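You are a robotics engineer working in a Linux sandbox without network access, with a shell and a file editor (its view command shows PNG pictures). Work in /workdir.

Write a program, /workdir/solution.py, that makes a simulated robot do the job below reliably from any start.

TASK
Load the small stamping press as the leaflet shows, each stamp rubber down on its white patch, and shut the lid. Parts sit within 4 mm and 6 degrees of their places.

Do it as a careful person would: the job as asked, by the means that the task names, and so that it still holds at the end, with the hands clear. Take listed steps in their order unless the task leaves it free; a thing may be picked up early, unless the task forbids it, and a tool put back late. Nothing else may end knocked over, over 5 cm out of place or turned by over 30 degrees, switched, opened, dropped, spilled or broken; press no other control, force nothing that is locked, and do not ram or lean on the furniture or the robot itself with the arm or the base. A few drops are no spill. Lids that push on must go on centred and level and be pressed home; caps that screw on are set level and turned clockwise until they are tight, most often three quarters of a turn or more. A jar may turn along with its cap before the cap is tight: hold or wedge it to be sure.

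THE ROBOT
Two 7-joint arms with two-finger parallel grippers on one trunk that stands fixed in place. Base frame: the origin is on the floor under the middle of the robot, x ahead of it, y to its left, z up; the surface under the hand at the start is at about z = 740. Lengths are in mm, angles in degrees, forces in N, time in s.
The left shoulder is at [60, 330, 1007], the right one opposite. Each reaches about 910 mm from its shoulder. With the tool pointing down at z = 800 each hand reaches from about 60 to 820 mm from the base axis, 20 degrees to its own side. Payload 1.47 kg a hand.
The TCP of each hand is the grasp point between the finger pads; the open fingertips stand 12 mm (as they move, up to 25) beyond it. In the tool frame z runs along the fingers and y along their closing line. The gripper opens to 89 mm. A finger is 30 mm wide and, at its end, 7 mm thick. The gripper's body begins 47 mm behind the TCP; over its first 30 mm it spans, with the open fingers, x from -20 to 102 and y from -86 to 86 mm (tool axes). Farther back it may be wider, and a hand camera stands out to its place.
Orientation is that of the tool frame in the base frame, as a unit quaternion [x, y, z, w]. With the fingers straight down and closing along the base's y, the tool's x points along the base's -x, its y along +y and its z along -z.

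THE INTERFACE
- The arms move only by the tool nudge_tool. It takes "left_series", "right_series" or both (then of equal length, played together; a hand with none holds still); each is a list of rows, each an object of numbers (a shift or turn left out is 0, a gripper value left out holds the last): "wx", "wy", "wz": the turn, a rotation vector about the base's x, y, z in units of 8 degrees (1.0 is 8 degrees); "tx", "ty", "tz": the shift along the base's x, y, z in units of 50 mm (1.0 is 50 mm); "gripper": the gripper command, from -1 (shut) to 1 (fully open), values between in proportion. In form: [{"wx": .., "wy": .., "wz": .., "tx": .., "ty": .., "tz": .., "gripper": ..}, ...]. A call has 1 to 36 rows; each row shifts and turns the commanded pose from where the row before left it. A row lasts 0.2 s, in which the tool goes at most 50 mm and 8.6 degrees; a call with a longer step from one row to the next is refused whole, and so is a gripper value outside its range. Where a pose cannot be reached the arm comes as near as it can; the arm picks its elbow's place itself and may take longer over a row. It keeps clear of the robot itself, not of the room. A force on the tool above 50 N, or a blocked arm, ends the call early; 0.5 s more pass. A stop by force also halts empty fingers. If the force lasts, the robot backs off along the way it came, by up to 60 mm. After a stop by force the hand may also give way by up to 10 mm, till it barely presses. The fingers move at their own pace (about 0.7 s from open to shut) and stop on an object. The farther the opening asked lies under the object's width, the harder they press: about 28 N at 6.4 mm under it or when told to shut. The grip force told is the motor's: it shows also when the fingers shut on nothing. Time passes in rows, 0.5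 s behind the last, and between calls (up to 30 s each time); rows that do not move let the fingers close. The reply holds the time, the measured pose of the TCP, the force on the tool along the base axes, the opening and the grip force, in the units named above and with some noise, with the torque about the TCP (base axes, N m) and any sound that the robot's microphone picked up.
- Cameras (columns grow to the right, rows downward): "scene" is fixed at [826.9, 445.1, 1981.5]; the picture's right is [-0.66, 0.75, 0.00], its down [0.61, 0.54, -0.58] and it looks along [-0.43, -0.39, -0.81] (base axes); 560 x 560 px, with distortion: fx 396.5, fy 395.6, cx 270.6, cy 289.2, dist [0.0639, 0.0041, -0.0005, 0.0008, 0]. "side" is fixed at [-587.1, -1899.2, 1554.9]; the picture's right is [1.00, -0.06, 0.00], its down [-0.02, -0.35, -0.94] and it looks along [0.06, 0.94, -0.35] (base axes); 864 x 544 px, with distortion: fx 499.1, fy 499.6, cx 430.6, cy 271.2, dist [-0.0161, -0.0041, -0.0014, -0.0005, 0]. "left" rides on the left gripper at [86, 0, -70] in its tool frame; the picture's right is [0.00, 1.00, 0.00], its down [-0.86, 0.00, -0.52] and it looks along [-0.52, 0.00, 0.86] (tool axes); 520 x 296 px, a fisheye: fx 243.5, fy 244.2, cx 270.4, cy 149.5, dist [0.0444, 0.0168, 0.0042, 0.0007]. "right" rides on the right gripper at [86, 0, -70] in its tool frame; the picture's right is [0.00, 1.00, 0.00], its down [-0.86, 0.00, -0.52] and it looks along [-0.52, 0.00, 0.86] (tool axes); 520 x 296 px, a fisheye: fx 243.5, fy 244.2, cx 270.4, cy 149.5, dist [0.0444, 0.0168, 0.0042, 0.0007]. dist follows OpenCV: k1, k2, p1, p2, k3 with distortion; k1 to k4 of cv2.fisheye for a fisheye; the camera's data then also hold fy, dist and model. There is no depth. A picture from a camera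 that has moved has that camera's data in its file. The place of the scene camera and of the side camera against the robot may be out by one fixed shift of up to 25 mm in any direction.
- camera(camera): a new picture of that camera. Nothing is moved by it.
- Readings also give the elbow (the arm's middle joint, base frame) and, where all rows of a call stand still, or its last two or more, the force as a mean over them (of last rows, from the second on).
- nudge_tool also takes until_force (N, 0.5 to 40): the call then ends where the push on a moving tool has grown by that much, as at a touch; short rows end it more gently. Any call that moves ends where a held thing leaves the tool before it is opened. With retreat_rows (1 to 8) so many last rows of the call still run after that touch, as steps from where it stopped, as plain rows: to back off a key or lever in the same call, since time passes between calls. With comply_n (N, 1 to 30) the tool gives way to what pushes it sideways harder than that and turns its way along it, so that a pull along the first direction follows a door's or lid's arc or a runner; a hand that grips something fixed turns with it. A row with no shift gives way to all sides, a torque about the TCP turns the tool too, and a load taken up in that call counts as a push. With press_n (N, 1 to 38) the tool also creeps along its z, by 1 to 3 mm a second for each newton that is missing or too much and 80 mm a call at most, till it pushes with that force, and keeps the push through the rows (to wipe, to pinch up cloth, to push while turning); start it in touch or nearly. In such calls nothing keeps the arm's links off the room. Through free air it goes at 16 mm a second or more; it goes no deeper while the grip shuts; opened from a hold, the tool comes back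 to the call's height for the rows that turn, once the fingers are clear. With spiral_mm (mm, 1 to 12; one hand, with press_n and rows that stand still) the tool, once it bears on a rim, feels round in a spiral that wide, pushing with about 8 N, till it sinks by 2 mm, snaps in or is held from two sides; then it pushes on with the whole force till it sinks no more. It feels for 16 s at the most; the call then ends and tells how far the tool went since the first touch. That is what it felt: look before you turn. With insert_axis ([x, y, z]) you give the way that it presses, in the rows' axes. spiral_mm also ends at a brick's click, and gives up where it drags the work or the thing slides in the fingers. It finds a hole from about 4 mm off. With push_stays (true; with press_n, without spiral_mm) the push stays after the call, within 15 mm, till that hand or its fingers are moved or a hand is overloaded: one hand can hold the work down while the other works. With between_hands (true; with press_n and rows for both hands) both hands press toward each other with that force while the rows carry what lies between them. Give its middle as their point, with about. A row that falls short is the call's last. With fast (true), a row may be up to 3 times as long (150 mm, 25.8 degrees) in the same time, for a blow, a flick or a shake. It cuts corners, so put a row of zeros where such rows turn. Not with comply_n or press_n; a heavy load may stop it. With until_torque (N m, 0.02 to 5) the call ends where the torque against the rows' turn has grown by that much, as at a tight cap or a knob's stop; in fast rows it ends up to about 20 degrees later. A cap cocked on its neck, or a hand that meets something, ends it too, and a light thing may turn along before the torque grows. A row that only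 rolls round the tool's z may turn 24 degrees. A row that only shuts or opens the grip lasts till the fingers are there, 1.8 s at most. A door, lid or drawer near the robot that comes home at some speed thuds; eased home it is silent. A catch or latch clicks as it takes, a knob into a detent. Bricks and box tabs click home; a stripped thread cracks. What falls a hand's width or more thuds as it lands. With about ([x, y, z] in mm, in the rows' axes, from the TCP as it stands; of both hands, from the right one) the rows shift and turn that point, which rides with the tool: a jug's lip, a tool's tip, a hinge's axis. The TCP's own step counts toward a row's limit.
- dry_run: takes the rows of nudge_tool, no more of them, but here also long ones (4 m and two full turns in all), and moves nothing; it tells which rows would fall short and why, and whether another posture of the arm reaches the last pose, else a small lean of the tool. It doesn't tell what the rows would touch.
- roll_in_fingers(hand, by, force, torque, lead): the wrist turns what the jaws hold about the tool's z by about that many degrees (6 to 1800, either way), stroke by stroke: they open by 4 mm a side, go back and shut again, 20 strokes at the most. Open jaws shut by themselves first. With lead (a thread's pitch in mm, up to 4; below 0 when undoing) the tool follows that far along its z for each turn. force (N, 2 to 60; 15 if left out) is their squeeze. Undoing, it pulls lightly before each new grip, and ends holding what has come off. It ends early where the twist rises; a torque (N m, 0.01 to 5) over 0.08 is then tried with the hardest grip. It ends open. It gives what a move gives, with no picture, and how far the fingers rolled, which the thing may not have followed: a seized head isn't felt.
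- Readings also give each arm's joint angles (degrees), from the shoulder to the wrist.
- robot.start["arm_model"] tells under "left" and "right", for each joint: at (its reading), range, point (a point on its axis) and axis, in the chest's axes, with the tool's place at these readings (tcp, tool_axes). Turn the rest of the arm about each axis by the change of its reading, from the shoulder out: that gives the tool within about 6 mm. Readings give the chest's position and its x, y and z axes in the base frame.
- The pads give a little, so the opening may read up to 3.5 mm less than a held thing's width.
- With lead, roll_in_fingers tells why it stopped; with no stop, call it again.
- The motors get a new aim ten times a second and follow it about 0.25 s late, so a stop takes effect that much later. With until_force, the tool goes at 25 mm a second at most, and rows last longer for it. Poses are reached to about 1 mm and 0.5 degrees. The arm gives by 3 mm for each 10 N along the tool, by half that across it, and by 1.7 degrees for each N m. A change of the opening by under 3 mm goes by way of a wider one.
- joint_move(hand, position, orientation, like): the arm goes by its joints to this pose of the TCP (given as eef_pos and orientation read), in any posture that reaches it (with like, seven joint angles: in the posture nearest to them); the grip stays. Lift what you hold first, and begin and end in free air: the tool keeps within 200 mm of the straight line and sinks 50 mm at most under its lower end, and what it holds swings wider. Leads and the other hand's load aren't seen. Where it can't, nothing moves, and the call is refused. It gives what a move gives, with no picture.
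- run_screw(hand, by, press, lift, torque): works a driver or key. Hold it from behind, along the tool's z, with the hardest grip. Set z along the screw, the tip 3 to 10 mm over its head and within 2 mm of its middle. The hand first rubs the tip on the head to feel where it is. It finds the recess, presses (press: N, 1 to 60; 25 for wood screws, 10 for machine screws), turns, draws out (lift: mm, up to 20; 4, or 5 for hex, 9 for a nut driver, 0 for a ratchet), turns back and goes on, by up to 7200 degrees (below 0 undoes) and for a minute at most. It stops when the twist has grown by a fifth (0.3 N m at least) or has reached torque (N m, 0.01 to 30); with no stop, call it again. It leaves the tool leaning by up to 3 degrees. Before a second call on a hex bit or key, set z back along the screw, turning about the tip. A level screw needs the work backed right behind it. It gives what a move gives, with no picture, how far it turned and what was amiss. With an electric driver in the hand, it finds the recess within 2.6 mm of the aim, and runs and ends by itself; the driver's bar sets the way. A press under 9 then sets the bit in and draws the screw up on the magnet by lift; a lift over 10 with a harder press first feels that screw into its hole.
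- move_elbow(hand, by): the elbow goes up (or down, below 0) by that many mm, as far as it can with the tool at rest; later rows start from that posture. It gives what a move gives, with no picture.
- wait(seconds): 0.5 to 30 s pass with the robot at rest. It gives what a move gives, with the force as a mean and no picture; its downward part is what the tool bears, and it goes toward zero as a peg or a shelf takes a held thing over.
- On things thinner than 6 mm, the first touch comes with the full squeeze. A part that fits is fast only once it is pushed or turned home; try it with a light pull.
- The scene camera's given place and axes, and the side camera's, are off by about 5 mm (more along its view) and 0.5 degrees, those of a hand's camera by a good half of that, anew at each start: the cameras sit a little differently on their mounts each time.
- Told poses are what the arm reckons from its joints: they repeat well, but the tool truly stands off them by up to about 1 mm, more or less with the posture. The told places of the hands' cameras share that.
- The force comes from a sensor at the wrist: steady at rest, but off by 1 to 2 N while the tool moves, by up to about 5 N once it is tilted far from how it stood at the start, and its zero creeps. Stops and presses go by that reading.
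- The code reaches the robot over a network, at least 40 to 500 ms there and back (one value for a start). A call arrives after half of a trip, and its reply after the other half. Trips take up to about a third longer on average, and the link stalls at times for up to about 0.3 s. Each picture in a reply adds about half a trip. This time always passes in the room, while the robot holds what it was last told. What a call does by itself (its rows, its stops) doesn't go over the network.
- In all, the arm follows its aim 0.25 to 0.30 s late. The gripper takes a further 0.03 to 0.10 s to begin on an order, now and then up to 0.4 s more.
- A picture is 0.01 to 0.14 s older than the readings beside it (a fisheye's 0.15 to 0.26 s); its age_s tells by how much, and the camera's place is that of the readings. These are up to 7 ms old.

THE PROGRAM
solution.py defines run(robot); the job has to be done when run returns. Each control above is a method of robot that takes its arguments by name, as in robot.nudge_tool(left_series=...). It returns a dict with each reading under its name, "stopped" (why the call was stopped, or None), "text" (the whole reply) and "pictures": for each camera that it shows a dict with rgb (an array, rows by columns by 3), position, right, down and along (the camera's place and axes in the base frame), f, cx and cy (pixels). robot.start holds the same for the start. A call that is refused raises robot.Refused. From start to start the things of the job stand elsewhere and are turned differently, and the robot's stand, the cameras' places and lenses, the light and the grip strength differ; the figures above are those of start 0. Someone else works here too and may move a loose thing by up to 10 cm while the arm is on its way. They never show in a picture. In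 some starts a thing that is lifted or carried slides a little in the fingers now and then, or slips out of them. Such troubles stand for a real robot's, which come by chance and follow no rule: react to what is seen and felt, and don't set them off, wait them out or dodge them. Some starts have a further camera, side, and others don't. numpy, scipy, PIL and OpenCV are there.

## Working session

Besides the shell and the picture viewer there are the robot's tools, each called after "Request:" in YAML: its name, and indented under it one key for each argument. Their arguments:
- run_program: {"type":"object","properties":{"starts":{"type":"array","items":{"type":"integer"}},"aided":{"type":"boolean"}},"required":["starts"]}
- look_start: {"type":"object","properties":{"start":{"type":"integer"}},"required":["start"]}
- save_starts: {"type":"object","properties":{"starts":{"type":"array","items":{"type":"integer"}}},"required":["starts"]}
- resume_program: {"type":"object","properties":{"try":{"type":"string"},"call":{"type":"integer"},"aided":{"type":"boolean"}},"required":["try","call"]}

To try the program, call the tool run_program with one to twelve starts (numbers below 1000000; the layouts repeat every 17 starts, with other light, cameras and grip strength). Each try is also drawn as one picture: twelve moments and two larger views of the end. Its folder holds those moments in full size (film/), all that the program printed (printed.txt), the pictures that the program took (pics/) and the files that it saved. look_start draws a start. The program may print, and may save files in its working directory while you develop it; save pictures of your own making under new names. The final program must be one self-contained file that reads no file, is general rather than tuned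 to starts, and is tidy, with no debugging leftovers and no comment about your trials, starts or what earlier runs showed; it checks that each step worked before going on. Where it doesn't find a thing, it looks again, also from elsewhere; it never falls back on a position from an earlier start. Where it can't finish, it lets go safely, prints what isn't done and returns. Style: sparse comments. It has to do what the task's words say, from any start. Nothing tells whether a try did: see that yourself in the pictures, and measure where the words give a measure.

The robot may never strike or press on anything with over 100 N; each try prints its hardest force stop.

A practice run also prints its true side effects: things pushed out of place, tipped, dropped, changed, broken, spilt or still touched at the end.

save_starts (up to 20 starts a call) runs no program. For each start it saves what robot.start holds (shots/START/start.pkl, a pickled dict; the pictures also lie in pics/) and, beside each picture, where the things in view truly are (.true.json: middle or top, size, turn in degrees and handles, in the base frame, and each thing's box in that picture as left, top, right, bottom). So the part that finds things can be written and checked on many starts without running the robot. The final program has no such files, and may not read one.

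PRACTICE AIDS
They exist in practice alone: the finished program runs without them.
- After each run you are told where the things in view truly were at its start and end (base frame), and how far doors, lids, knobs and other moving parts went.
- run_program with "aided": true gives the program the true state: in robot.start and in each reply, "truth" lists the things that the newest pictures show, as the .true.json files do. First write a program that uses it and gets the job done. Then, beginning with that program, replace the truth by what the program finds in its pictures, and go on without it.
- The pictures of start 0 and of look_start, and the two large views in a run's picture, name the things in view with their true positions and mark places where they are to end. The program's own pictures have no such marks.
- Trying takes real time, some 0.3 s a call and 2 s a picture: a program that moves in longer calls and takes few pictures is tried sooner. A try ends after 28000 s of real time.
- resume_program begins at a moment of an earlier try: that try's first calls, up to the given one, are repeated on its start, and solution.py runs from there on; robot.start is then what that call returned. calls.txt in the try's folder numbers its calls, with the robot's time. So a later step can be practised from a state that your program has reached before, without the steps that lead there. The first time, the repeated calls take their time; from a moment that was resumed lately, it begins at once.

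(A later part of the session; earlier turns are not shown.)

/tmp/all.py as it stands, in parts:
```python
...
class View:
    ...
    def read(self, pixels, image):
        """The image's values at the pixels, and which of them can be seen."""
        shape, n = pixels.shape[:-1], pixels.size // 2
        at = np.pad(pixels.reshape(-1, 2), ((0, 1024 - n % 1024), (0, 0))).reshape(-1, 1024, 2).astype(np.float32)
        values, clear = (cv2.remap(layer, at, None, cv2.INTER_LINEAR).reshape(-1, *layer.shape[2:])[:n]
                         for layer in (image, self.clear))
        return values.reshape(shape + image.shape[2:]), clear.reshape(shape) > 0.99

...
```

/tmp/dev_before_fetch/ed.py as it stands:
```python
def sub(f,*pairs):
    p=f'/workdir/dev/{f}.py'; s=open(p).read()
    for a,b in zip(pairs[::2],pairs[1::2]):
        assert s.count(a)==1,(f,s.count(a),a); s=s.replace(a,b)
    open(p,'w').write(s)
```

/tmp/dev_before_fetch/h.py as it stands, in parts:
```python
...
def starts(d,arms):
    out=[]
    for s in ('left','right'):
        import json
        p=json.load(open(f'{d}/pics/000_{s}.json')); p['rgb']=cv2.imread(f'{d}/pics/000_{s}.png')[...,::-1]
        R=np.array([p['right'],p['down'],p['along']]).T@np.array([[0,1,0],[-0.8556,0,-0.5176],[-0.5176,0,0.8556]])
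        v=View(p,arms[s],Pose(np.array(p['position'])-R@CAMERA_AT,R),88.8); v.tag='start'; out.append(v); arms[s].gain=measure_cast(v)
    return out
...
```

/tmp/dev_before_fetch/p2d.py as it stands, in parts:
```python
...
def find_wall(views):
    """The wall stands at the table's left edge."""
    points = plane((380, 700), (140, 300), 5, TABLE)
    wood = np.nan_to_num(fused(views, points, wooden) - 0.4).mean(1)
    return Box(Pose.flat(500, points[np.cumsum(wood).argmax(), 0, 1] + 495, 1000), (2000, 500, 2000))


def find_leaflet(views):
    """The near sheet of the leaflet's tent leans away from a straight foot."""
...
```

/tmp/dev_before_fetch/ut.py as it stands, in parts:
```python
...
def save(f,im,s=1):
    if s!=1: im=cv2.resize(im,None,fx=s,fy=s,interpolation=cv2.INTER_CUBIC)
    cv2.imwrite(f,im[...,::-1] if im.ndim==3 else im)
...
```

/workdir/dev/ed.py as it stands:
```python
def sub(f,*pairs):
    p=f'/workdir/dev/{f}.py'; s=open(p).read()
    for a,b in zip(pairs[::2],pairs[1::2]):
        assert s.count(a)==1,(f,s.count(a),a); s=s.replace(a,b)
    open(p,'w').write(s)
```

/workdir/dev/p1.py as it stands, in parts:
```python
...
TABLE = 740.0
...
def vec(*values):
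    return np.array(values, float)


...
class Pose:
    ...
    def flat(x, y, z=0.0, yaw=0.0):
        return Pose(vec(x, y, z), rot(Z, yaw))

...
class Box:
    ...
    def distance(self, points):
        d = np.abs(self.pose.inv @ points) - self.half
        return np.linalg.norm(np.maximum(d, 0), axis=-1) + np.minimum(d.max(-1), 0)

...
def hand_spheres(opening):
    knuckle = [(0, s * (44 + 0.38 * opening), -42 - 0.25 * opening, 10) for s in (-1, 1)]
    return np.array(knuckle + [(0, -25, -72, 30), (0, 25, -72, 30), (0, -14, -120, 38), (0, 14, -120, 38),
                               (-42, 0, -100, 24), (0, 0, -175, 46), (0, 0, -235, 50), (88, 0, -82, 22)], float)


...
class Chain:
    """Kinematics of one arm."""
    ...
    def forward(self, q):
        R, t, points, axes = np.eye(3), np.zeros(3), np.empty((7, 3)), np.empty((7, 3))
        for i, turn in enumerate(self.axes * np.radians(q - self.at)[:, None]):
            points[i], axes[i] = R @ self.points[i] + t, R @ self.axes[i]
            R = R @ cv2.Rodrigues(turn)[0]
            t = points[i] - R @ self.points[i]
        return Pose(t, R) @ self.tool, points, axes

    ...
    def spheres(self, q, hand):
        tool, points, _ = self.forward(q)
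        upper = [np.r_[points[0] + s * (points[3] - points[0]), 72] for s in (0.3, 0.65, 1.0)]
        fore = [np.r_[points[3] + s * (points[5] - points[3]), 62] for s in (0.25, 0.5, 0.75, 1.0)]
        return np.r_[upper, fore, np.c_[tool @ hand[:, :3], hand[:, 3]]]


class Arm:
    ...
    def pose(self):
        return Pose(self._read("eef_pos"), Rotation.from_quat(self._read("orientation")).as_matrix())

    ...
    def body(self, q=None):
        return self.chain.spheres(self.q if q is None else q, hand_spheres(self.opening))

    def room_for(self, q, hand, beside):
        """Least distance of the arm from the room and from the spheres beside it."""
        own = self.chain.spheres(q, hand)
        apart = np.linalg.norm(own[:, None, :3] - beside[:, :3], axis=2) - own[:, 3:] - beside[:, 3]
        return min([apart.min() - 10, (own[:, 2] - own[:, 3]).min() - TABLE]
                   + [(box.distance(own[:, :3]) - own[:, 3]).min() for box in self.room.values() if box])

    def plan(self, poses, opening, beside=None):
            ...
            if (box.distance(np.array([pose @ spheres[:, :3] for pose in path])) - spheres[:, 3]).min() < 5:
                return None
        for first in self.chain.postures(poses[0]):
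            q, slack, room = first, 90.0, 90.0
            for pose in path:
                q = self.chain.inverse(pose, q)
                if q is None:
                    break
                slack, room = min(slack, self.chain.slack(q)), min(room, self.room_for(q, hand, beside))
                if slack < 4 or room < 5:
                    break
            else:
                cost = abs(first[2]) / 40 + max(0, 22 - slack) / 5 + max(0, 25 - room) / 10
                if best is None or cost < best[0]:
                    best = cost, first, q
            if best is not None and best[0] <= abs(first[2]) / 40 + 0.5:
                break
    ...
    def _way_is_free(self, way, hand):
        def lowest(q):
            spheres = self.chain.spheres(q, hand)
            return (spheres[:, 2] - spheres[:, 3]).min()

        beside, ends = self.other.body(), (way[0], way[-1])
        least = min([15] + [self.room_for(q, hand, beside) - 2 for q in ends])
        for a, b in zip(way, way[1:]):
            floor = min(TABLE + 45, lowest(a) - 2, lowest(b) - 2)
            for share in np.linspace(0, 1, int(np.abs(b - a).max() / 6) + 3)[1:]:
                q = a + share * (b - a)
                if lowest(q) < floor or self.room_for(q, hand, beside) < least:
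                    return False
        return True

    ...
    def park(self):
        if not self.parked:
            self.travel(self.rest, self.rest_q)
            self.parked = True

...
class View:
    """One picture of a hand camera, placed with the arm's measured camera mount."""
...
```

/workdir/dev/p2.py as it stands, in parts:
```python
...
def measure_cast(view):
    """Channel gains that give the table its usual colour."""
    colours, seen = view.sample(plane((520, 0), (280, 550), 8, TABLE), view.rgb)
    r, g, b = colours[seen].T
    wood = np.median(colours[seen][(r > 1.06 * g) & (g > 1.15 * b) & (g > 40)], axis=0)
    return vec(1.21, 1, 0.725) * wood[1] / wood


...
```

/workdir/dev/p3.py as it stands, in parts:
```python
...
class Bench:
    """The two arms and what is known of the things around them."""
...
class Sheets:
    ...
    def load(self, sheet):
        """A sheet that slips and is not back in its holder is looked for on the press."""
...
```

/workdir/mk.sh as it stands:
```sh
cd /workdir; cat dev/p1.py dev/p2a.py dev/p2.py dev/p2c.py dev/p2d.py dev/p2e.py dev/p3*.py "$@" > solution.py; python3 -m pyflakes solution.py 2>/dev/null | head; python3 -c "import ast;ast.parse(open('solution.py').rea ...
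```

```bash
cd /workdir && cat dev/h.py | head -50; python3 - <<'E'
import pickle,glob,numpy as np
for d in sorted(glob.glob('shots/*'),key=lambda d:int(d.split('/')[1])):
    s=pickle.load(open(d+'/start.pkl','rb'))
    if d.endswith('/203') or int(d.split('/')[1])%17==203%17: print(d,s['left_eef_pos'],s['left_joint angles'],s['left_elbow'],s['right_eef_pos'],s['right_elbow'],s['chest position'])
print(len(glob.glob('shots/*')))
E
python3 -c "
from PIL import Image
a=Image.open('/workdir/runs/049_start203/film/11_8s.png'); print(a.size)
b=Image.open('/workdir/runs/049_start203/pics/000_scene.png'); c=Image.open('/workdir/runs/049_start203/pics/001_left.png'); d=Image.open('/workdir/runs/049_start203/pics/002_right.png')
o=Image.new('RGB',(1100,600)); o.paste(b,(0,0)); o.paste(c,(570,0)); o.paste(d,(570,300)); o.save('/workdir/v/a.png')"
```

```text
import sys,pickle,glob,time,types
sys.path.insert(0,'/workdir/dev')
from ut import save,grid,gam
import os
PARTS=[f for f in ('p1','p2a','p2','p2c','p2d','p2e','p3','p3b','p3c') if os.path.exists(f'/workdir/dev/{f}.py')]
exec(compile(''.join(open(f'/workdir/dev/{f}.py').read() for f in PARTS),'/tmp/all.py','exec'))
open('/tmp/all.py','w').write(''.join(open(f'/workdir/dev/{f}.py').read() for f in PARTS))
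def TRACE(*a): pass
np.set_printoptions(suppress=True,precision=2,linewidth=200)
def loadrun(d):
    D=pickle.load(open(d+'/log.pkl','rb'))
    arms={s:types.SimpleNamespace(side=s,mount=np.zeros(6),gain=np.ones(3)) for s in ('left','right')}
    views=[]
    for e in D['log']:
        v=View(e['pic'],arms[e['side']],Pose(*e['tool']),e['opening']); v.tag=e['tag']; v.extra=e.get('extra'); v.truth=e['truth']; views.append(v)
    T={}
    for t in list(D['truth'])+[t for e in D['log'] for t in (e['truth'] or [])]: T.setdefault((t['name'],tuple(t['centre'])),t)
    return arms,views,list(T.values())
def named(T,n): return [t for t in T if n in t['name']]
def true_press(T):
    pr=named(T,'stamping press')[0]; return Pose.flat(*pr['centre'][:2],0,pr['yaw'])@Pose.flat(-3.5,0)
RUNS=[d for d in sorted(glob.glob('/workdir/runs/01[01]_start*')) if os.path.exists(d+'/log.pkl') and os.path.getsize(d+'/log.pkl')>1e6]
def u8(x): return np.clip(x,0,255).astype(np.uint8)
def starts(d,arms):
    out=[]
    for s in ('left','right'):
        import json
        p=json.load(open(f'{d}/pics/000_{s}.json')); p['rgb']=cv2.imread(f'{d}/pics/000_{s}.png')[...,::-1]
        R=np.array([p['right'],p['down'],p['along']]).T@np.array([[0,1,0],[-0.8556,0,-0.5176],[-0.5176,0,0.8556]])
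        v=View(p,arms[s],Pose(np.array(p['position'])-R@CAMERA_AT,R),88.8); v.tag='start'; out.append(v); arms[s].gain=measure_cast(v)
    return out
def calibrated(d):
    arms,views,T=loadrun(d); S=starts(d,arms)
    c=find_press(S+[v for v in views if v.tag=='survey'][:2]); P={}
    for s in ('right','left'):
        P[s],q=fit_marks([v for v in views if v.tag in('press','survey') and v.arm.side==s],c,press_marks,(20,20,0,0,0,5),(12,8,4,2,2),True)
    return arms,views,T,S,P
NAMED=dict(star=STAR,butterfly=BUTTERFLY,daisy=DAISY,greeting=GREETING,leaf=LEAF,heart=HEART)
def tilt(p): return np.degrees(np.arccos(np.clip(p.R[2,2],-1,1)))
def overlay(v,items,c,half=60,s=3):
    u=v.project(c); x,y=int(u[0])-half,int(u[1])-half
    M=np.array([[s,0,-x*s],[0,s,-y*s]],float); im=cv2.warpAffine(gam(u8(v.rgb),.8),M,(2*half*s,2*half*s),flags=cv2.INTER_CUBIC)
    for pts in items:
        for q in v.project(pts): cv2.circle(im,(int(round((q[0]-x)*s)),int(round((q[1]-y)*s))),1,(255,0,0),-1)
    return im
def replay(d):
    arms,views,T=loadrun(d); D=pickle.load(open(d+'/log.pkl','rb'))['log']
    for v,e in zip(views,D):
        v.t=e['t']; v.press=e['press'] and Pose(*e['press']); v.card=e['card'] and Pose(*e['card']); v.arm.mount,v.arm.gain=e['extra']
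    return arms,views,T
shots/16 [493.4, 204.6, 983.1] [100.3, -21.9, -75.6, 117.9, -22.7, 69.3, -145.8] [127.0, 417.1, 1284.0] [363.9, -144.1, 1090.2] [33.0, -410.0, 1293.0] [-0.0, 0.0, 1007.1]
shots/203 [566.9, 320.3, 981.8] [111.5, -49.5, -84.0, 103.0, -49.4, 86.1, -144.6] [188.9, 515.2, 1201.1] [377.0, -106.6, 1080.1] [40.1, -368.0, 1302.0] [0.3, 0.2, 1007.0]
18
(640, 400)
```

View /workdir/v/a.png

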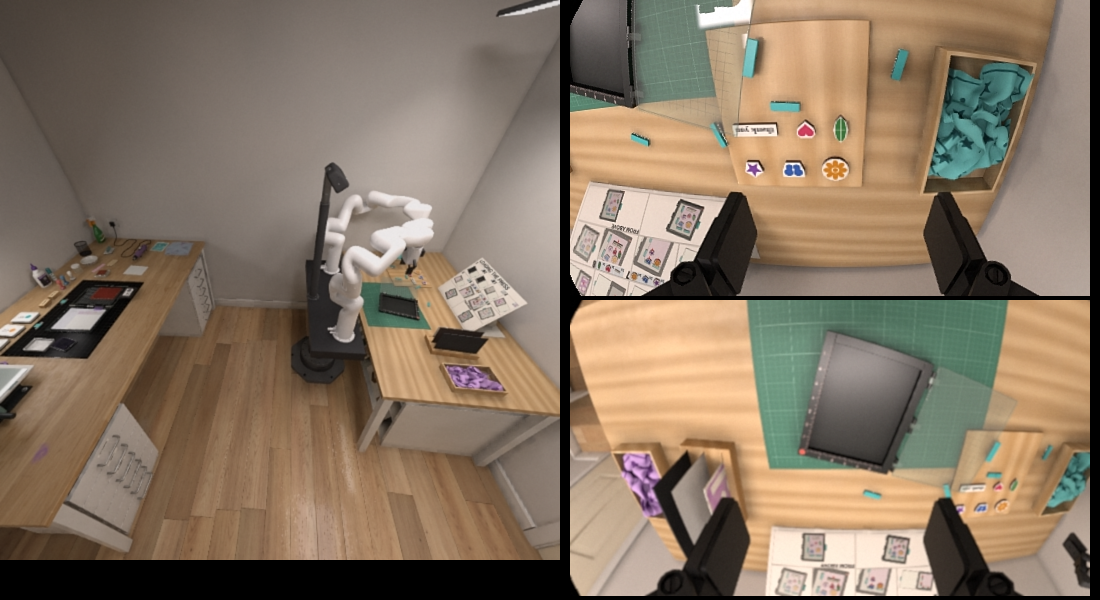

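```bash
cd /workdir && cat dev/p2d.py | head -32; cat > /tmp/t.py <<'E'
exec(open('/workdir/dev/h.py').read())
st=pickle.load(open('/workdir/shots/203/start.pkl','rb'))
class Rb:
    start=st
    class Refused(Exception): pass
b=Bench(Rb)
views=[View(st['pictures'][a.side],a,a.pose,a.opening) for a in (b.left,b.right)]
for v in views: v.arm.gain=measure_cast(v)
w=find_wall(views); print('wall',w and (w.pose.p,w.pose.yaw,w.half)); b.room.update(wall=w,leaflet=find_leaflet(views))
b.room["holder"] = Box(Pose.flat(500, -400, 820), (400, 300, 80))
a=b.left; way=[a.q]; a._joint_move=lambda g,q: way.append(q)
a.park(); hand=hand_spheres(89)
for p,q in zip(way,way[1:]):
    print('leg',p,q)
    for s in np.linspace(0,1,7):
        qq=p+s*(q-p); sp=a.chain.spheres(qq,hand); print(round(s,2),a.chain.forward(qq)[0].p,'maxy',(sp[:,1]+sp[:,3]).max().round(),(sp[:,1]+sp[:,3]).argmax(),'room',a.room_for(qq,hand,b.right.body()).round(),'wall',w and (w.distance(sp[:,:3])-sp[:,3]).min().round())
E
python3 /tmp/t.py
```

```text
# ---------------------------------------------------------------- finding what is in the way

def fused(views, points, feature):
    """A feature's mean over the views that show each point; NaN where none does."""
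    values, seen = np.array([view.sample(points, feature(view)) for view in views]).swapaxes(0, 1)
    return (values * seen).sum(0) / np.where(seen.any(0), seen.sum(0), np.nan)


def find_wall(views):
    """The wall stands at the table's left edge."""
    points = plane((380, 700), (140, 300), 5, TABLE)
    wood = np.nan_to_num(fused(views, points, wooden) - 0.4).mean(1)
    return Box(Pose.flat(500, points[np.cumsum(wood).argmax(), 0, 1] + 495, 1000), (2000, 500, 2000))


def find_leaflet(views):
    """The near sheet of the leaflet's tent leans away from a straight foot."""
    def white(view):
        return grey(view) * ramp(view.logs.mean(2) - np.percentile(view.logs, 70), -0.45, -0.2)

    def marks(view, pose, reach):
        edges = np.r_[line((0, -210, 0), (0, 210, 0), -X, 10),
                      *(line((0, s * 210, 0), (70, s * 210, 137), s * Y, 10) for s in (-1, 1))]
        return [find_edges(view, pose, edges, white(view), reach, 0.3)]

    points, kernel = plane((780, 0), (180, 500), 5, TABLE), np.zeros((101, 13), np.float32)
    kernel[8:-8, 6:], kernel[8:-8, :6], kernel[:5, 6:9], kernel[-5:, 6:9] = 1, -1, -2, -2
    paper = np.nan_to_num(fused(views, points, white) - 0.5).astype(np.float32)
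    score = cv2.filter2D(paper, -1, kernel / np.abs(kernel).sum())
    if score.max() < 0.15:
wall (array([ 500., 1120., 1000.]), 0.0, (2000, 500, 2000))
leg [ 111.5  -49.5  -84.   103.   -49.4   86.1 -144.6] [ 105.19  -46.61  -75.61  103.42  -44.86   90.96 -145.11]
0.0 [567.21 320.37 981.51] maxy 587.0 2 room 33.0 wall 33.0
0.17 [562.64 320.76 990.31] maxy 587.0 2 room 33.0 wall 33.0
0.33 [557.89 321.04 998.93] maxy 587.0 2 room 33.0 wall 33.0
0.5 [ 552.96  321.2  1007.37] maxy 587.0 2 room 33.0 wall 33.0
0.67 [ 547.86  321.25 1015.61] maxy 587.0 2 room 33.0 wall 33.0
0.83 [ 542.6   321.17 1023.66] maxy 586.0 2 room 34.0 wall 34.0
1.0 [ 537.18  320.97 1031.5 ] maxy 586.0 2 room 34.0 wall 34.0
leg [ 105.19  -46.61  -75.61  103.42  -44.86   90.96 -145.11] [-16.65 -49.72   0.   129.03  -0.   100.68 -16.65]
0.0 [ 537.18  320.97 1031.5 ] maxy 586.0 2 room 34.0 wall 34.0
0.17 [ 486.67  375.16 1078.82] maxy 604.0 2 room 16.0 wall 16.0
0.33 [ 427.21  410.8  1119.01] maxy 595.0 2 room 25.0 wall 25.0
0.5 [ 367.17  425.31 1146.56] maxy 558.0 2 room 62.0 wall 62.0
0.67 [ 315.89  421.29 1157.96] maxy 506.0 6 room 114.0 wall 114.0
0.83 [ 279.9   406.32 1151.97] maxy 485.0 7 room 135.0 wall 135.0
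1.0 [ 260.25  390.07 1129.5 ] maxy 478.0 7 room 142.0 wall 142.0
leg [-16.65 -49.72   0.   129.03  -0.   100.68 -16.65] [-16.65 -53.28   0.   139.16  -0.    94.11 -16.65]
0.0 [ 260.25  390.07 1129.5 ] maxy 478.0 7 room 142.0 wall 142.0
0.17 [ 260.49  390.15 1121.34] maxy 478.0 7 room 142.0 wall 142.0
0.33 [ 260.63  390.19 1113.11] maxy 478.0 7 room 142.0 wall 142.0
0.5 [ 260.68  390.2  1104.81] maxy 478.0 7 room 142.0 wall 142.0
0.67 [ 260.63  390.19 1096.44] maxy 478.0 7 room 142.0 wall 142.0
0.83 [ 260.49  390.15 1088.01] maxy 478.0 7 room 142.0 wall 142.0
1.0 [ 260.25  390.07 1079.51] maxy 478.0 7 room 142.0 wall 142.0
```

```bash
cd /workdir && cat > /tmp/t2.py <<'E'
exec(open('/workdir/dev/h.py').read())
import re
R={}
for d in sorted(glob.glob('/workdir/runs/0[34][0-9]_start*')):
    if not os.path.exists(d+'/pics/000_left.json'): continue
    n=int(d.split('start')[1])
    if any(n==m for m,_ in R.get(n%17,[])): continue
    arms={s:types.SimpleNamespace(side=s,mount=np.zeros(6),gain=np.ones(3)) for s in ('left','right')}
    try: S=starts(d,arms)
    except Exception as e: continue
    R.setdefault(n%17,[]).append((n,int(find_wall(S).pose.p[1]-500)))
for k in sorted(R): print(k,R[k])
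E
python3 /tmp/t2.py
cat > solution.py <<'E'
def run(robot):
    print(robot.start['text'][:900])
E
```

```text
0 [(68, 665), (85, 675), (102, 685), (119, 665), (1003, 670), (204, 675)]
1 [(69, 675), (86, 670), (103, 670), (120, 665), (1004, 670), (205, 680)]
2 [(53, 670), (70, 670), (87, 675), (104, 670), (121, 665), (1005, 685), (206, 675)]
3 [(54, 645), (71, 670), (88, 670), (105, 665), (122, 670), (1006, 670), (207, 680)]
4 [(55, 565), (72, 565), (89, 565), (106, 565), (123, 575), (1007, 565), (208, 565)]
5 [(73, 580), (90, 570), (107, 570), (124, 580), (1008, 570), (209, 575)]
6 [(57, 715), (74, 725), (91, 720), (108, 715), (125, 725), (1009, 720), (210, 725)]
7 [(58, 720), (75, 720), (92, 725), (109, 720), (126, 720), (1010, 720)]
8 [(59, 675), (76, 675), (93, 670), (110, 675), (127, 670), (1011, 670)]
9 [(60, 720), (77, 725), (94, 720), (111, 715)]
10 [(61, 725), (78, 715), (95, 720), (112, 725)]
11 [(62, 620), (79, 630), (96, 625), (113, 620)]
12 [(63, 675), (80, 670), (97, 665), (114, 670)]
13 [(81, 670), (98, 670), (115, 665), (200, 675)]
14 [(82, 670), (99, 675), (116, 665), (1000, 680), (201, 665)]
15 [(66, 575), (83, 560), (100, 565), (117, 575), (1001, 570), (202, 560)]
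16 [(84, 625), (101, 620), (118, 620), (1002, 630), (203, 620)]
```

Request:
resume_program:
  try: "049_start203"
  call: 4

```text
start 203: the program ran to its end; ended at 3 s after 0 calls; force stops 0; side effects: none; picture: runs/051_start203/film.png
truly, at the start (base frame, mm): small stamping press middle [448.0, -65.0, 749.0], turned 74.0 degrees; daisy rubber stamp middle [695.0, 312.0, 752.0], turned 90.0 degrees; butterfly rubber stamp middle [695.0, 248.0, 752.0], turned 90.0 degrees; star rubber stamp middle [697.0, 184.0, 752.0], turned 90.0 degrees; leaf rubber stamp middle [628.0, 320.0, 752.0], turned 90.0 degrees; heart rubber stamp middle [628.0, 272.0, 752.0], turned 90.0 degrees; greeting rubber stamp middle [628.0, 198.0, 752.0], turned 90.0 degrees; teal magnet middle [594.0, 246.0, 752.0], turned -94.0 degrees; teal magnet middle [645.0, -36.0, 744.0], turned -112.0 degrees; teal magnet middle [540.0, 395.0, 744.0], turned -12.0 degrees; teal magnet middle [637.0, 136.0, 749.0], turned -156.0 degrees; lilac card panel middle [620.0, -346.0, 803.0], turned -95.0 degrees; magnetic grid sheet middle [616.0, -386.0, 820.0], turned -95.0 degrees; thick foam pad middle [613.0, -426.0, 820.0], turned 85.0 degrees; stamp board middle [610.0, 250.0, 744.0], turned -90.0 degrees; teal napkin middle [617.0, 512.0, 762.0], its own corners [[526.0, 575.0, 783.0], [540.0, 447.0, 744.0], [700.0, 453.0, 744.0], [675.0, 573.0, 744.0]], 29% lying open
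truly, at the end (base frame, mm): small stamping press middle [448.0, -65.0, 749.0], turned 74.0 degrees; daisy rubber stamp middle [695.0, 312.0, 752.0], turned 90.0 degrees; butterfly rubber stamp middle [695.0, 248.0, 752.0], turned 90.0 degrees; star rubber stamp middle [697.0, 184.0, 752.0], turned 90.0 degrees; leaf rubber stamp middle [628.0, 320.0, 752.0], turned 90.0 degrees; heart rubber stamp middle [628.0, 272.0, 752.0], turned 90.0 degrees; greeting rubber stamp middle [628.0, 198.0, 752.0], turned 90.0 degrees; teal magnet middle [594.0, 246.0, 752.0], turned -94.0 degrees; teal magnet middle [645.0, -36.0, 744.0], turned -112.0 degrees; teal magnet middle [540.0, 395.0, 744.0], turned -12.0 degrees; teal magnet middle [637.0, 136.0, 749.0], turned -156.0 degrees; lilac card panel middle [620.0, -346.0, 803.0], turned -95.0 degrees; magnetic grid sheet middle [616.0, -386.0, 820.0], turned -95.0 degrees; thick foam pad middle [613.0, -426.0, 820.0], turned 85.0 degrees; teal napkin middle [617.0, 512.0, 762.0], its own corners [[526.0, 575.0, 783.0], [540.0, 447.0, 744.0], [700.0, 453.0, 744.0], [675.0, 573.0, 744.0]], 29% lying open; stamp board middle [610.0, 250.0, 744.0], turned -90.0 degrees
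t: 3.3
left_eef_pos: [463.8, 387.9, 1094.2]
left_orientation: [-0.354, 0.934, -0.057, 0.006]
left_ft_force: [0.3, 0.0, -0.1]
left_torque: [0.0, 0.05, -0.01]
left_opening: 88.8
left_gripper_force: 0.2
left_joint angles: [76.3, -46.8, -57.8, 110.1, -34.2, 92.3, -115.1]
left_elbow: [57.0, 529.1, 1227.9]
right_eef_pos: [376.9, -106.4, 1080.1]
right_orientation: [0.0, 1.0, 0.0, 0.0]
right_ft_force: [0.2, 0.1, -0.4]
right_torque: [-0.02, 0.04, -0.02]
right_opening: 88.8
right_gripper_force: 0.1
right_joint angles: [48.7, -18.0, -11.2, 116.2, -3.5, 81.5, -141.5]
right_elbow: [40.1, -368.0, 1302.0]
the left forearm leant on something, up to 46 N
chest position: [0.3, -0.0, 1007.0]
chest axes: [[1.0, 0.0001, 0.0], [-0.0001, 1.0, 0.0002], [0.0, -0.0002, 1.0]]
stops so far: 1
stopped (left hand): the arm was blocked; the commanded pose is now the measured one
```

```bash
cd /workdir && cat >> /tmp/t.py <<'E'
q=vec(76.3, -46.8, -57.8, 110.1, -34.2, 92.3, -115.1)
tool,P,A=a.chain.forward(q); print(tool.p); print(P); print(A)
foot=P[5]+A[4]*((P[3]-P[5])@A[4]); print('foot',foot,np.linalg.norm(foot-P[3]),np.linalg.norm(foot-P[5]))
foot=P[1]+A[2]*((P[3]-P[1])@A[2]); print('foot upper',foot,np.linalg.norm(foot-P[3]))
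print(a.chain.spheres(q,hand)[:7])
E
python3 /tmp/t.py | tail -26
python3 -c "
from PIL import Image
a=Image.open('/workdir/runs/049_start203/pics/000_scene.png').crop((290,160,450,360)).resize((640,800),Image.LANCZOS); b=Image.open('/workdir/runs/049_start203/pics/000_side.png'); print(b.size)
o=Image.new('RGB',(1500,800)); o.paste(a,(0,0)); o.paste(b.crop((380,120,660,380)).resize((840,780),Image.LANCZOS),(650,0)); o.save('/workdir/v/a.png')"
```

```text
0.83 [ 260.49  390.15 1088.01] maxy 478.0 7 room 142.0 wall 142.0
1.0 [ 260.25  390.07 1079.51] maxy 478.0 7 room 142.0 wall 142.0
[ 464.3   388.82 1094.23]
[[  60.3   330.2  1007.  ]
 [  60.3   330.2  1007.  ]
 [   9.71  537.68 1207.6 ]
 [  57.44  529.66 1227.92]
 [ 381.64  444.25 1332.5 ]
 [ 381.64  444.25 1332.5 ]
 [ 456.36  404.35 1243.01]]
[[ 0.    0.   -1.  ]
 [ 0.97  0.24  0.  ]
 [ 0.17 -0.71 -0.68]
 [ 0.38  0.69 -0.62]
 [-0.91  0.39 -0.13]
 [ 0.4   0.91 -0.07]
 [-0.05  0.1   0.99]]
foot [  69.09  577.15 1288.11] 77.5509607066258 342.5193403203378
foot upper [   9.71  537.72 1207.54] 52.52173455620451
[[  59.44  390.04 1073.28   72.  ]
 [  58.44  459.85 1150.6    72.  ]
 [  57.44  529.66 1227.92   72.  ]
 [ 138.49  508.31 1254.06   62.  ]
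 [ 219.54  486.96 1280.21   62.  ]
 [ 300.59  465.61 1306.35   62.  ]
 [ 381.64  444.25 1332.5    62.  ]]
(864, 544)
```

View /workdir/v/a.png

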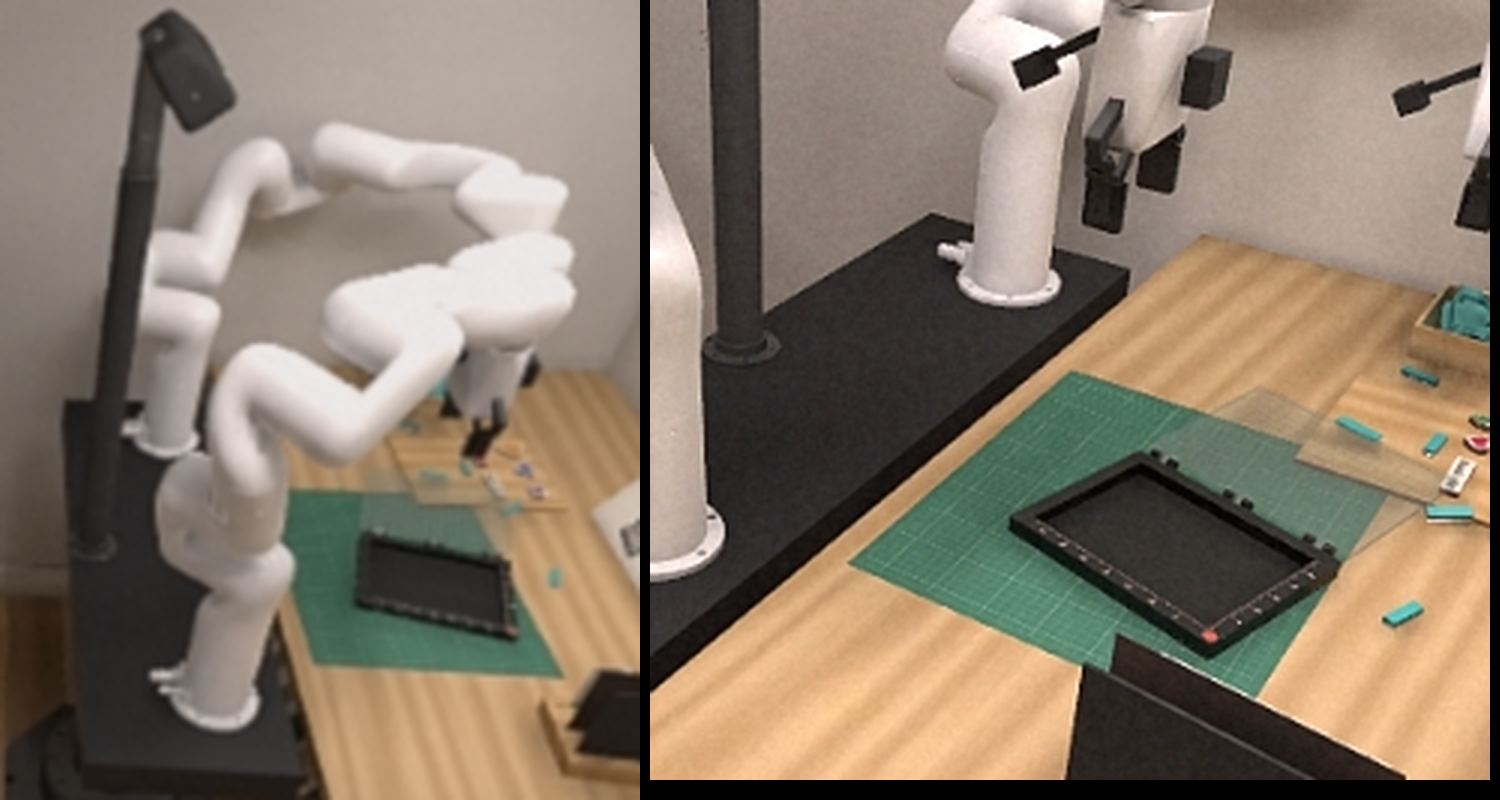

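```bash
cd /workdir && grep -l leant runs/*/trace.txt; python3 -c "
print([n for n in range(300,600) if n%17 in (4,5,15,11,16)][:60])"
```

```text
runs/049_start203/trace.txt
[300, 304, 305, 310, 311, 317, 321, 322, 327, 328, 334, 338, 339, 344, 345, 351, 355, 356, 361, 362, 368, 372, 373, 378, 379, 385, 389, 390, 395, 396, 402, 406, 407, 412, 413, 419, 423, 424, 429, 430, 436, 440, 441, 446, 447, 453, 457, 458, 463, 464, 470, 474, 475, 480, 481, 487, 491, 492, 497, 498]
```

Request:
save_starts:
  starts: [300,304,305,310,311,317,321,322,327,328,334,338,339,344,345,351,355,356,361,362]

```text
shots/300: start.pkl, pics/000_scene.true.json, pics/000_right.true.json, pics/000_left.true.json, pics/000_side.true.json
shots/304: start.pkl, pics/000_scene.true.json, pics/000_right.true.json, pics/000_left.true.json, pics/000_side.true.json
shots/305: start.pkl, pics/000_scene.true.json, pics/000_right.true.json, pics/000_left.true.json, pics/000_side.true.json
shots/310: start.pkl, pics/000_scene.true.json, pics/000_right.true.json, pics/000_left.true.json, pics/000_side.true.json
shots/311: start.pkl, pics/000_scene.true.json, pics/000_right.true.json, pics/000_left.true.json, pics/000_side.true.json
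shots/317: start.pkl, pics/000_scene.true.json, pics/000_right.true.json, pics/000_left.true.json, pics/000_side.true.json
shots/321: start.pkl, pics/000_scene.true.json, pics/000_right.true.json, pics/000_left.true.json, pics/000_side.true.json
shots/322: start.pkl, pics/000_scene.true.json, pics/000_right.true.json, pics/000_left.true.json, pics/000_side.true.json
shots/327: start.pkl, pics/000_scene.true.json, pics/000_right.true.json, pics/000_left.true.json, pics/000_side.true.json
shots/328: start.pkl, pics/000_scene.true.json, pics/000_right.true.json, pics/000_left.true.json, pics/000_side.true.json
shots/334: start.pkl, pics/000_scene.true.json, pics/000_right.true.json, pics/000_left.true.json, pics/000_side.true.json
shots/338: start.pkl, pics/000_scene.true.json, pics/000_right.true.json, pics/000_left.true.json, pics/000_side.true.json
shots/339: start.pkl, pics/000_scene.true.json, pics/000_right.true.json, pics/000_left.true.json, pics/000_side.true.json
shots/344: start.pkl, pics/000_scene.true.json, pics/000_right.true.json, pics/000_left.true.json, pics/000_side.true.json
shots/345: start.pkl, pics/000_scene.true.json, pics/000_right.true.json, pics/000_left.true.json, pics/000_side.true.json
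shots/351: start.pkl, pics/000_scene.true.json, pics/000_right.true.json, pics/000_left.true.json, pics/000_side.true.json
shots/355: start.pkl, pics/000_scene.true.json, pics/000_right.true.json, pics/000_left.true.json, pics/000_side.true.json
shots/356: start.pkl, pics/000_scene.true.json, pics/000_right.true.json, pics/000_left.true.json, pics/000_side.true.json
shots/361: start.pkl, pics/000_scene.true.json, pics/000_right.true.json, pics/000_left.true.json, pics/000_side.true.json
shots/362: start.pkl, pics/000_scene.true.json, pics/000_right.true.json, pics/000_left.true.json, pics/000_side.true.json
```

Request:
save_starts:
  starts: [368,372,373,378,379,385,389,390,395,396,402,406,407,412,413,419,423,424,429,430]

```text
shots/368: start.pkl, pics/000_scene.true.json, pics/000_right.true.json, pics/000_left.true.json, pics/000_side.true.json
shots/372: start.pkl, pics/000_scene.true.json, pics/000_right.true.json, pics/000_left.true.json, pics/000_side.true.json
shots/373: start.pkl, pics/000_scene.true.json, pics/000_right.true.json, pics/000_left.true.json, pics/000_side.true.json
shots/378: start.pkl, pics/000_scene.true.json, pics/000_right.true.json, pics/000_left.true.json, pics/000_side.true.json
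shots/379: start.pkl, pics/000_scene.true.json, pics/000_right.true.json, pics/000_left.true.json, pics/000_side.true.json
shots/385: start.pkl, pics/000_scene.true.json, pics/000_right.true.json, pics/000_left.true.json, pics/000_side.true.json
shots/389: start.pkl, pics/000_scene.true.json, pics/000_right.true.json, pics/000_left.true.json, pics/000_side.true.json
shots/390: start.pkl, pics/000_scene.true.json, pics/000_right.true.json, pics/000_left.true.json, pics/000_side.true.json
shots/395: start.pkl, pics/000_scene.true.json, pics/000_right.true.json, pics/000_left.true.json, pics/000_side.true.json
shots/396: start.pkl, pics/000_scene.true.json, pics/000_right.true.json, pics/000_left.true.json, pics/000_side.true.json
shots/402: start.pkl, pics/000_scene.true.json, pics/000_right.true.json, pics/000_left.true.json, pics/000_side.true.json
shots/406: start.pkl, pics/000_scene.true.json, pics/000_right.true.json, pics/000_left.true.json, pics/000_side.true.json
shots/407: start.pkl, pics/000_scene.true.json, pics/000_right.true.json, pics/000_left.true.json, pics/000_side.true.json
shots/412: start.pkl, pics/000_scene.true.json, pics/000_right.true.json, pics/000_left.true.json, pics/000_side.true.json
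shots/413: start.pkl, pics/000_scene.true.json, pics/000_right.true.json, pics/000_left.true.json, pics/000_side.true.json
shots/419: start.pkl, pics/000_scene.true.json, pics/000_right.true.json, pics/000_left.true.json, pics/000_side.true.json
shots/423: start.pkl, pics/000_scene.true.json, pics/000_right.true.json, pics/000_left.true.json, pics/000_side.true.json
shots/424: start.pkl, pics/000_scene.true.json, pics/000_right.true.json, pics/000_left.true.json, pics/000_side.true.json
shots/429: start.pkl, pics/000_scene.true.json, pics/000_right.true.json, pics/000_left.true.json, pics/000_side.true.json
shots/430: start.pkl, pics/000_scene.true.json, pics/000_right.true.json, pics/000_left.true.json, pics/000_side.true.json
```

```bash
cd /workdir && cp -r dev /tmp/dev_before_elbow && python3 - <<'E'
exec(open('dev/ed.py').read())
sub('p1','''        tool, points, _ = self.forward(q)
        upper = [np.r_[points[0] + s * (points[3] - points[0]), 72] for s in (0.3, 0.65, 1.0)]
        fore = [np.r_[points[3] + s * (points[5] - points[3]), 62] for s in (0.25, 0.5, 0.75, 1.0)]
        return np.r_[upper, fore, np.c_[tool @ hand[:, :3], hand[:, 3]]]
''','''        """The elbow's housing stands out along its axis, and the forearm's own axis passes the elbow by."""
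        tool, points, axes = self.forward(q)
        shoulder, elbow, wrist = points[[0, 3, 5]]
        bend = wrist + 0.65 * axes[4] * ((elbow - wrist) @ axes[4])
        upper = [np.r_[shoulder + s * (elbow - shoulder), 72] for s in (0.3, 0.65, 1.0)]
        fore = [np.r_[elbow + s * (wrist - elbow), 62] for s in (0.25, 0.5, 0.75, 1.0)]
        housing = [np.r_[middle + side * out * axes[3], radius] for side in (-1, 1)
                   for middle, out, radius in ((elbow, 52, 55), ((elbow + bend) / 2, 40, 50), (bend, 15, 48))]
        return np.r_[upper, fore, housing, np.c_[tool @ hand[:, :3], hand[:, 3]]]
''','''        """Least distance of the arm from the room and from the spheres beside it."""
''','''        """The arm's distances from the spheres beside it, from the table and from each thing of the room."""
''','''        return min([apart.min() - 10, (own[:, 2] - own[:, 3]).min() - TABLE]
                   + [(box.distance(own[:, :3]) - own[:, 3]).min() for box in self.room.values() if box])
''','''        return vec(apart.min() - 10, (own[:, 2] - own[:, 3]).min() - TABLE,
                   *((box.distance(own[:, :3]) - own[:, 3]).min() for box in self.room.values() if box))
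''','''min(room, self.room_for(q, hand, beside))''','''min(room, *self.room_for(q, hand, beside))''',
'''        least = min([15] + [self.room_for(q, hand, beside) - 2 for q in ends])
''','''        least = np.min([self.room_for(q, hand, beside) - 2 for q in ends], 0).clip(max=15)
''','''self.room_for(q, hand, beside) < least:''','''(self.room_for(q, hand, beside) < least).any():''')
sub('p2d','''points[np.cumsum(wood).argmax(), 0, 1] + 495, 1000)''','''points[np.cumsum(wood).argmax(), 0, 1] + 480, 1000)''',
'''    """The wall stands at the table's left edge."""''','''    """The wall stands at the table's left edge; the box begins a little before it."""''')
E
grep -n "room_for" dev/p*.py
cat > /tmp/t3.py <<'E'
import sys
src=open('/workdir/dev/h.py').read()
exec(src); NEW=Chain.spheres
if len(sys.argv)>1: exec(src.replace('/workdir/dev/{f}','/tmp/dev_before_elbow/{f}'))
WALL={4:570,5:570,15:570,11:620,16:620,6:720,7:720,9:720,10:720}
for d in sorted(glob.glob('/workdir/shots/*'),key=lambda d:int(d.split('/')[-1])):
    n=int(d.split('/')[-1]); st=pickle.load(open(d+'/start.pkl','rb'))
    class Rb:
        start=st
        class Refused(Exception): pass
    b=Bench(Rb)
    views=[View(st['pictures'][a.side],a,a.pose,a.opening) for a in (b.left,b.right)]
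    for v in views: v.arm.gain=measure_cast(v)
    w=find_wall(views); b.room.update(wall=w,leaflet=find_leaflet(views))
    b.room["holder"] = Box(Pose.flat(500, -400, 820), (400, 300, 80))
    a=b.left; way=[a.q]; t=time.time(); note=''
    def jm(self,g,q):
        self.state[self.side+'_joint angles']=q; self.parked=False
        if self.side=='left': way.append(q)
    Arm._joint_move=jm
    try:
        try: a.park()
        except Trouble: note='right first'; b.right.park()
        a.park()
    except Trouble as e: note+=' FAIL '+str(e)
    hand=hand_spheres(89)
    g=[WALL.get(n%17,670)-(lambda s:(s[:,1]+s[:,3]).max())(NEW(a.chain,p+s*(q-p),hand)) for p,q in zip(way,way[1:]) for s in np.linspace(0,1,25)] or [0]
    if min(g)<35 or note: print(n,'wall',w.pose.p[1]-500,'start',round(g[0]),'least',round(min(g)),'legs',len(way)-1,round(time.time()-t,1),note,way[0].round())
E
echo old; python3 /tmp/t3.py old; echo new; python3 /tmp/t3.py
```

```text
dev/p1.py:256:    def room_for(self, q, hand, beside):
dev/p1.py:284:                slack, room = min(slack, self.chain.slack(q)), min(room, *self.room_for(q, hand, beside))
dev/p1.py:301:        least = np.min([self.room_for(q, hand, beside) - 2 for q in ends], 0).clip(max=15)
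dev/p1.py:306:                if lowest(q) < floor or (self.room_for(q, hand, beside) < least).any():
old
2 wall 670.0 start 25 least 25 legs 1 0.0  [-41. -37.  -7. 135.  -4.  82. 134.]
11 wall 620.0 start 16 least 16 legs 1 0.0  [-42. -37.   2. 141.   2.  76. 139.]
203 wall 620.0 start 21 least -2 legs 3 0.0  [ 112.  -50.  -84.  103.  -49.   86. -145.]
300 wall 625.0 start 17 least 17 legs 1 0.0  [-46. -37.   6. 139.   3.  78. 137.]
310 wall 575.0 start 31 least 2 legs 1 0.0  [  93.  -27.  -68.  118.  -26.   74. -145.]
311 wall 570.0 start 24 least -7 legs 3 0.0  [ 105.  -31.  -75.  116.  -31.   75. -139.]
317 wall 620.0 start 17 least 17 legs 1 0.0  [-44. -36.   4. 131.   2.  85. 138.]
321 wall 570.0 start 15 least -9 legs 2 0.0  [ 103.  -33.  -74.  118.  -33.   75. -139.]
327 wall 565.0 start 52 least 24 legs 1 0.0  [  81.  -22.  -59.  123.  -20.   69. -149.]
344 wall 570.0 start 56 least 31 legs 1 0.0  [  76.  -21.  -53.  120.  -17.   74. -150.]
351 wall 630.0 start 16 least 16 legs 1 0.0  [-46. -37.   5. 137.   3.  80. 138.]
368 wall 620.0 start 17 least 17 legs 1 0.0  [-46. -37.   6. 140.   4.  77. 137.]
385 wall 625.0 start 17 least 17 legs 1 0.0  [-45. -36.   4. 145.   3.  71. 138.]
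390 wall 620.0 start -14 least -14 legs 1 0.0  [-44. -36.  -2. 128.  -1.  88. 134.]
395 wall 570.0 start 39 least 4 legs 1 0.0  [  95.  -25.  -71.  120.  -25.   70. -146.]
406 wall 565.0 start 16 least -5 legs 2 0.0  [ 104.  -33.  -75.  118.  -33.   75. -139.]
419 wall 620.0 start 17 least 17 legs 1 0.0  [-46. -37.   6. 140.   4.  77. 137.]
new
2 wall 655.0 start 25 least 25 legs 1 0.0  [-41. -37.  -7. 135.  -4.  82. 134.]
11 wall 605.0 start 16 least 16 legs 1 0.0  [-42. -37.   2. 141.   2.  76. 139.]
203 wall 605.0 start 21 least 21 legs 2 0.1  [ 112.  -50.  -84.  103.  -49.   86. -145.]
300 wall 610.0 start 17 least 17 legs 1 0.0  [-46. -37.   6. 139.   3.  78. 137.]
310 wall 560.0 start 31 least 27 legs 2 0.1  [  93.  -27.  -68.  118.  -26.   74. -145.]
311 wall 555.0 start 24 least 24 legs 3 0.1  [ 105.  -31.  -75.  116.  -31.   75. -139.]
317 wall 605.0 start 17 least 17 legs 1 0.0  [-44. -36.   4. 131.   2.  85. 138.]
321 wall 555.0 start 15 least 15 legs 3 0.1  [ 103.  -33.  -74.  118.  -33.   75. -139.]
344 wall 555.0 start 56 least 31 legs 1 0.0  [  76.  -21.  -53.  120.  -17.   74. -150.]
351 wall 615.0 start 16 least 16 legs 1 0.0  [-46. -37.   5. 137.   3.  80. 138.]
368 wall 605.0 start 17 least 17 legs 1 0.0  [-46. -37.   6. 140.   4.  77. 137.]
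385 wall 610.0 start 17 least 17 legs 1 0.0  [-45. -36.   4. 145.   3.  71. 138.]
390 wall 605.0 start -14 least -14 legs 1 0.0  [-44. -36.  -2. 128.  -1.  88. 134.]
395 wall 555.0 start 39 least 32 legs 3 0.1  [  95.  -25.  -71.  120.  -25.   70. -146.]
406 wall 550.0 start 16 least 16 legs 3 0.1  [ 104.  -33.  -75.  118.  -33.   75. -139.]
419 wall 605.0 start 17 least 17 legs 1 0.0  [-46. -37.   6. 140.   4.  77. 137.]
```

```bash
cd /workdir && sh mk.sh dev/x3.py
```

```text
(no output)
```

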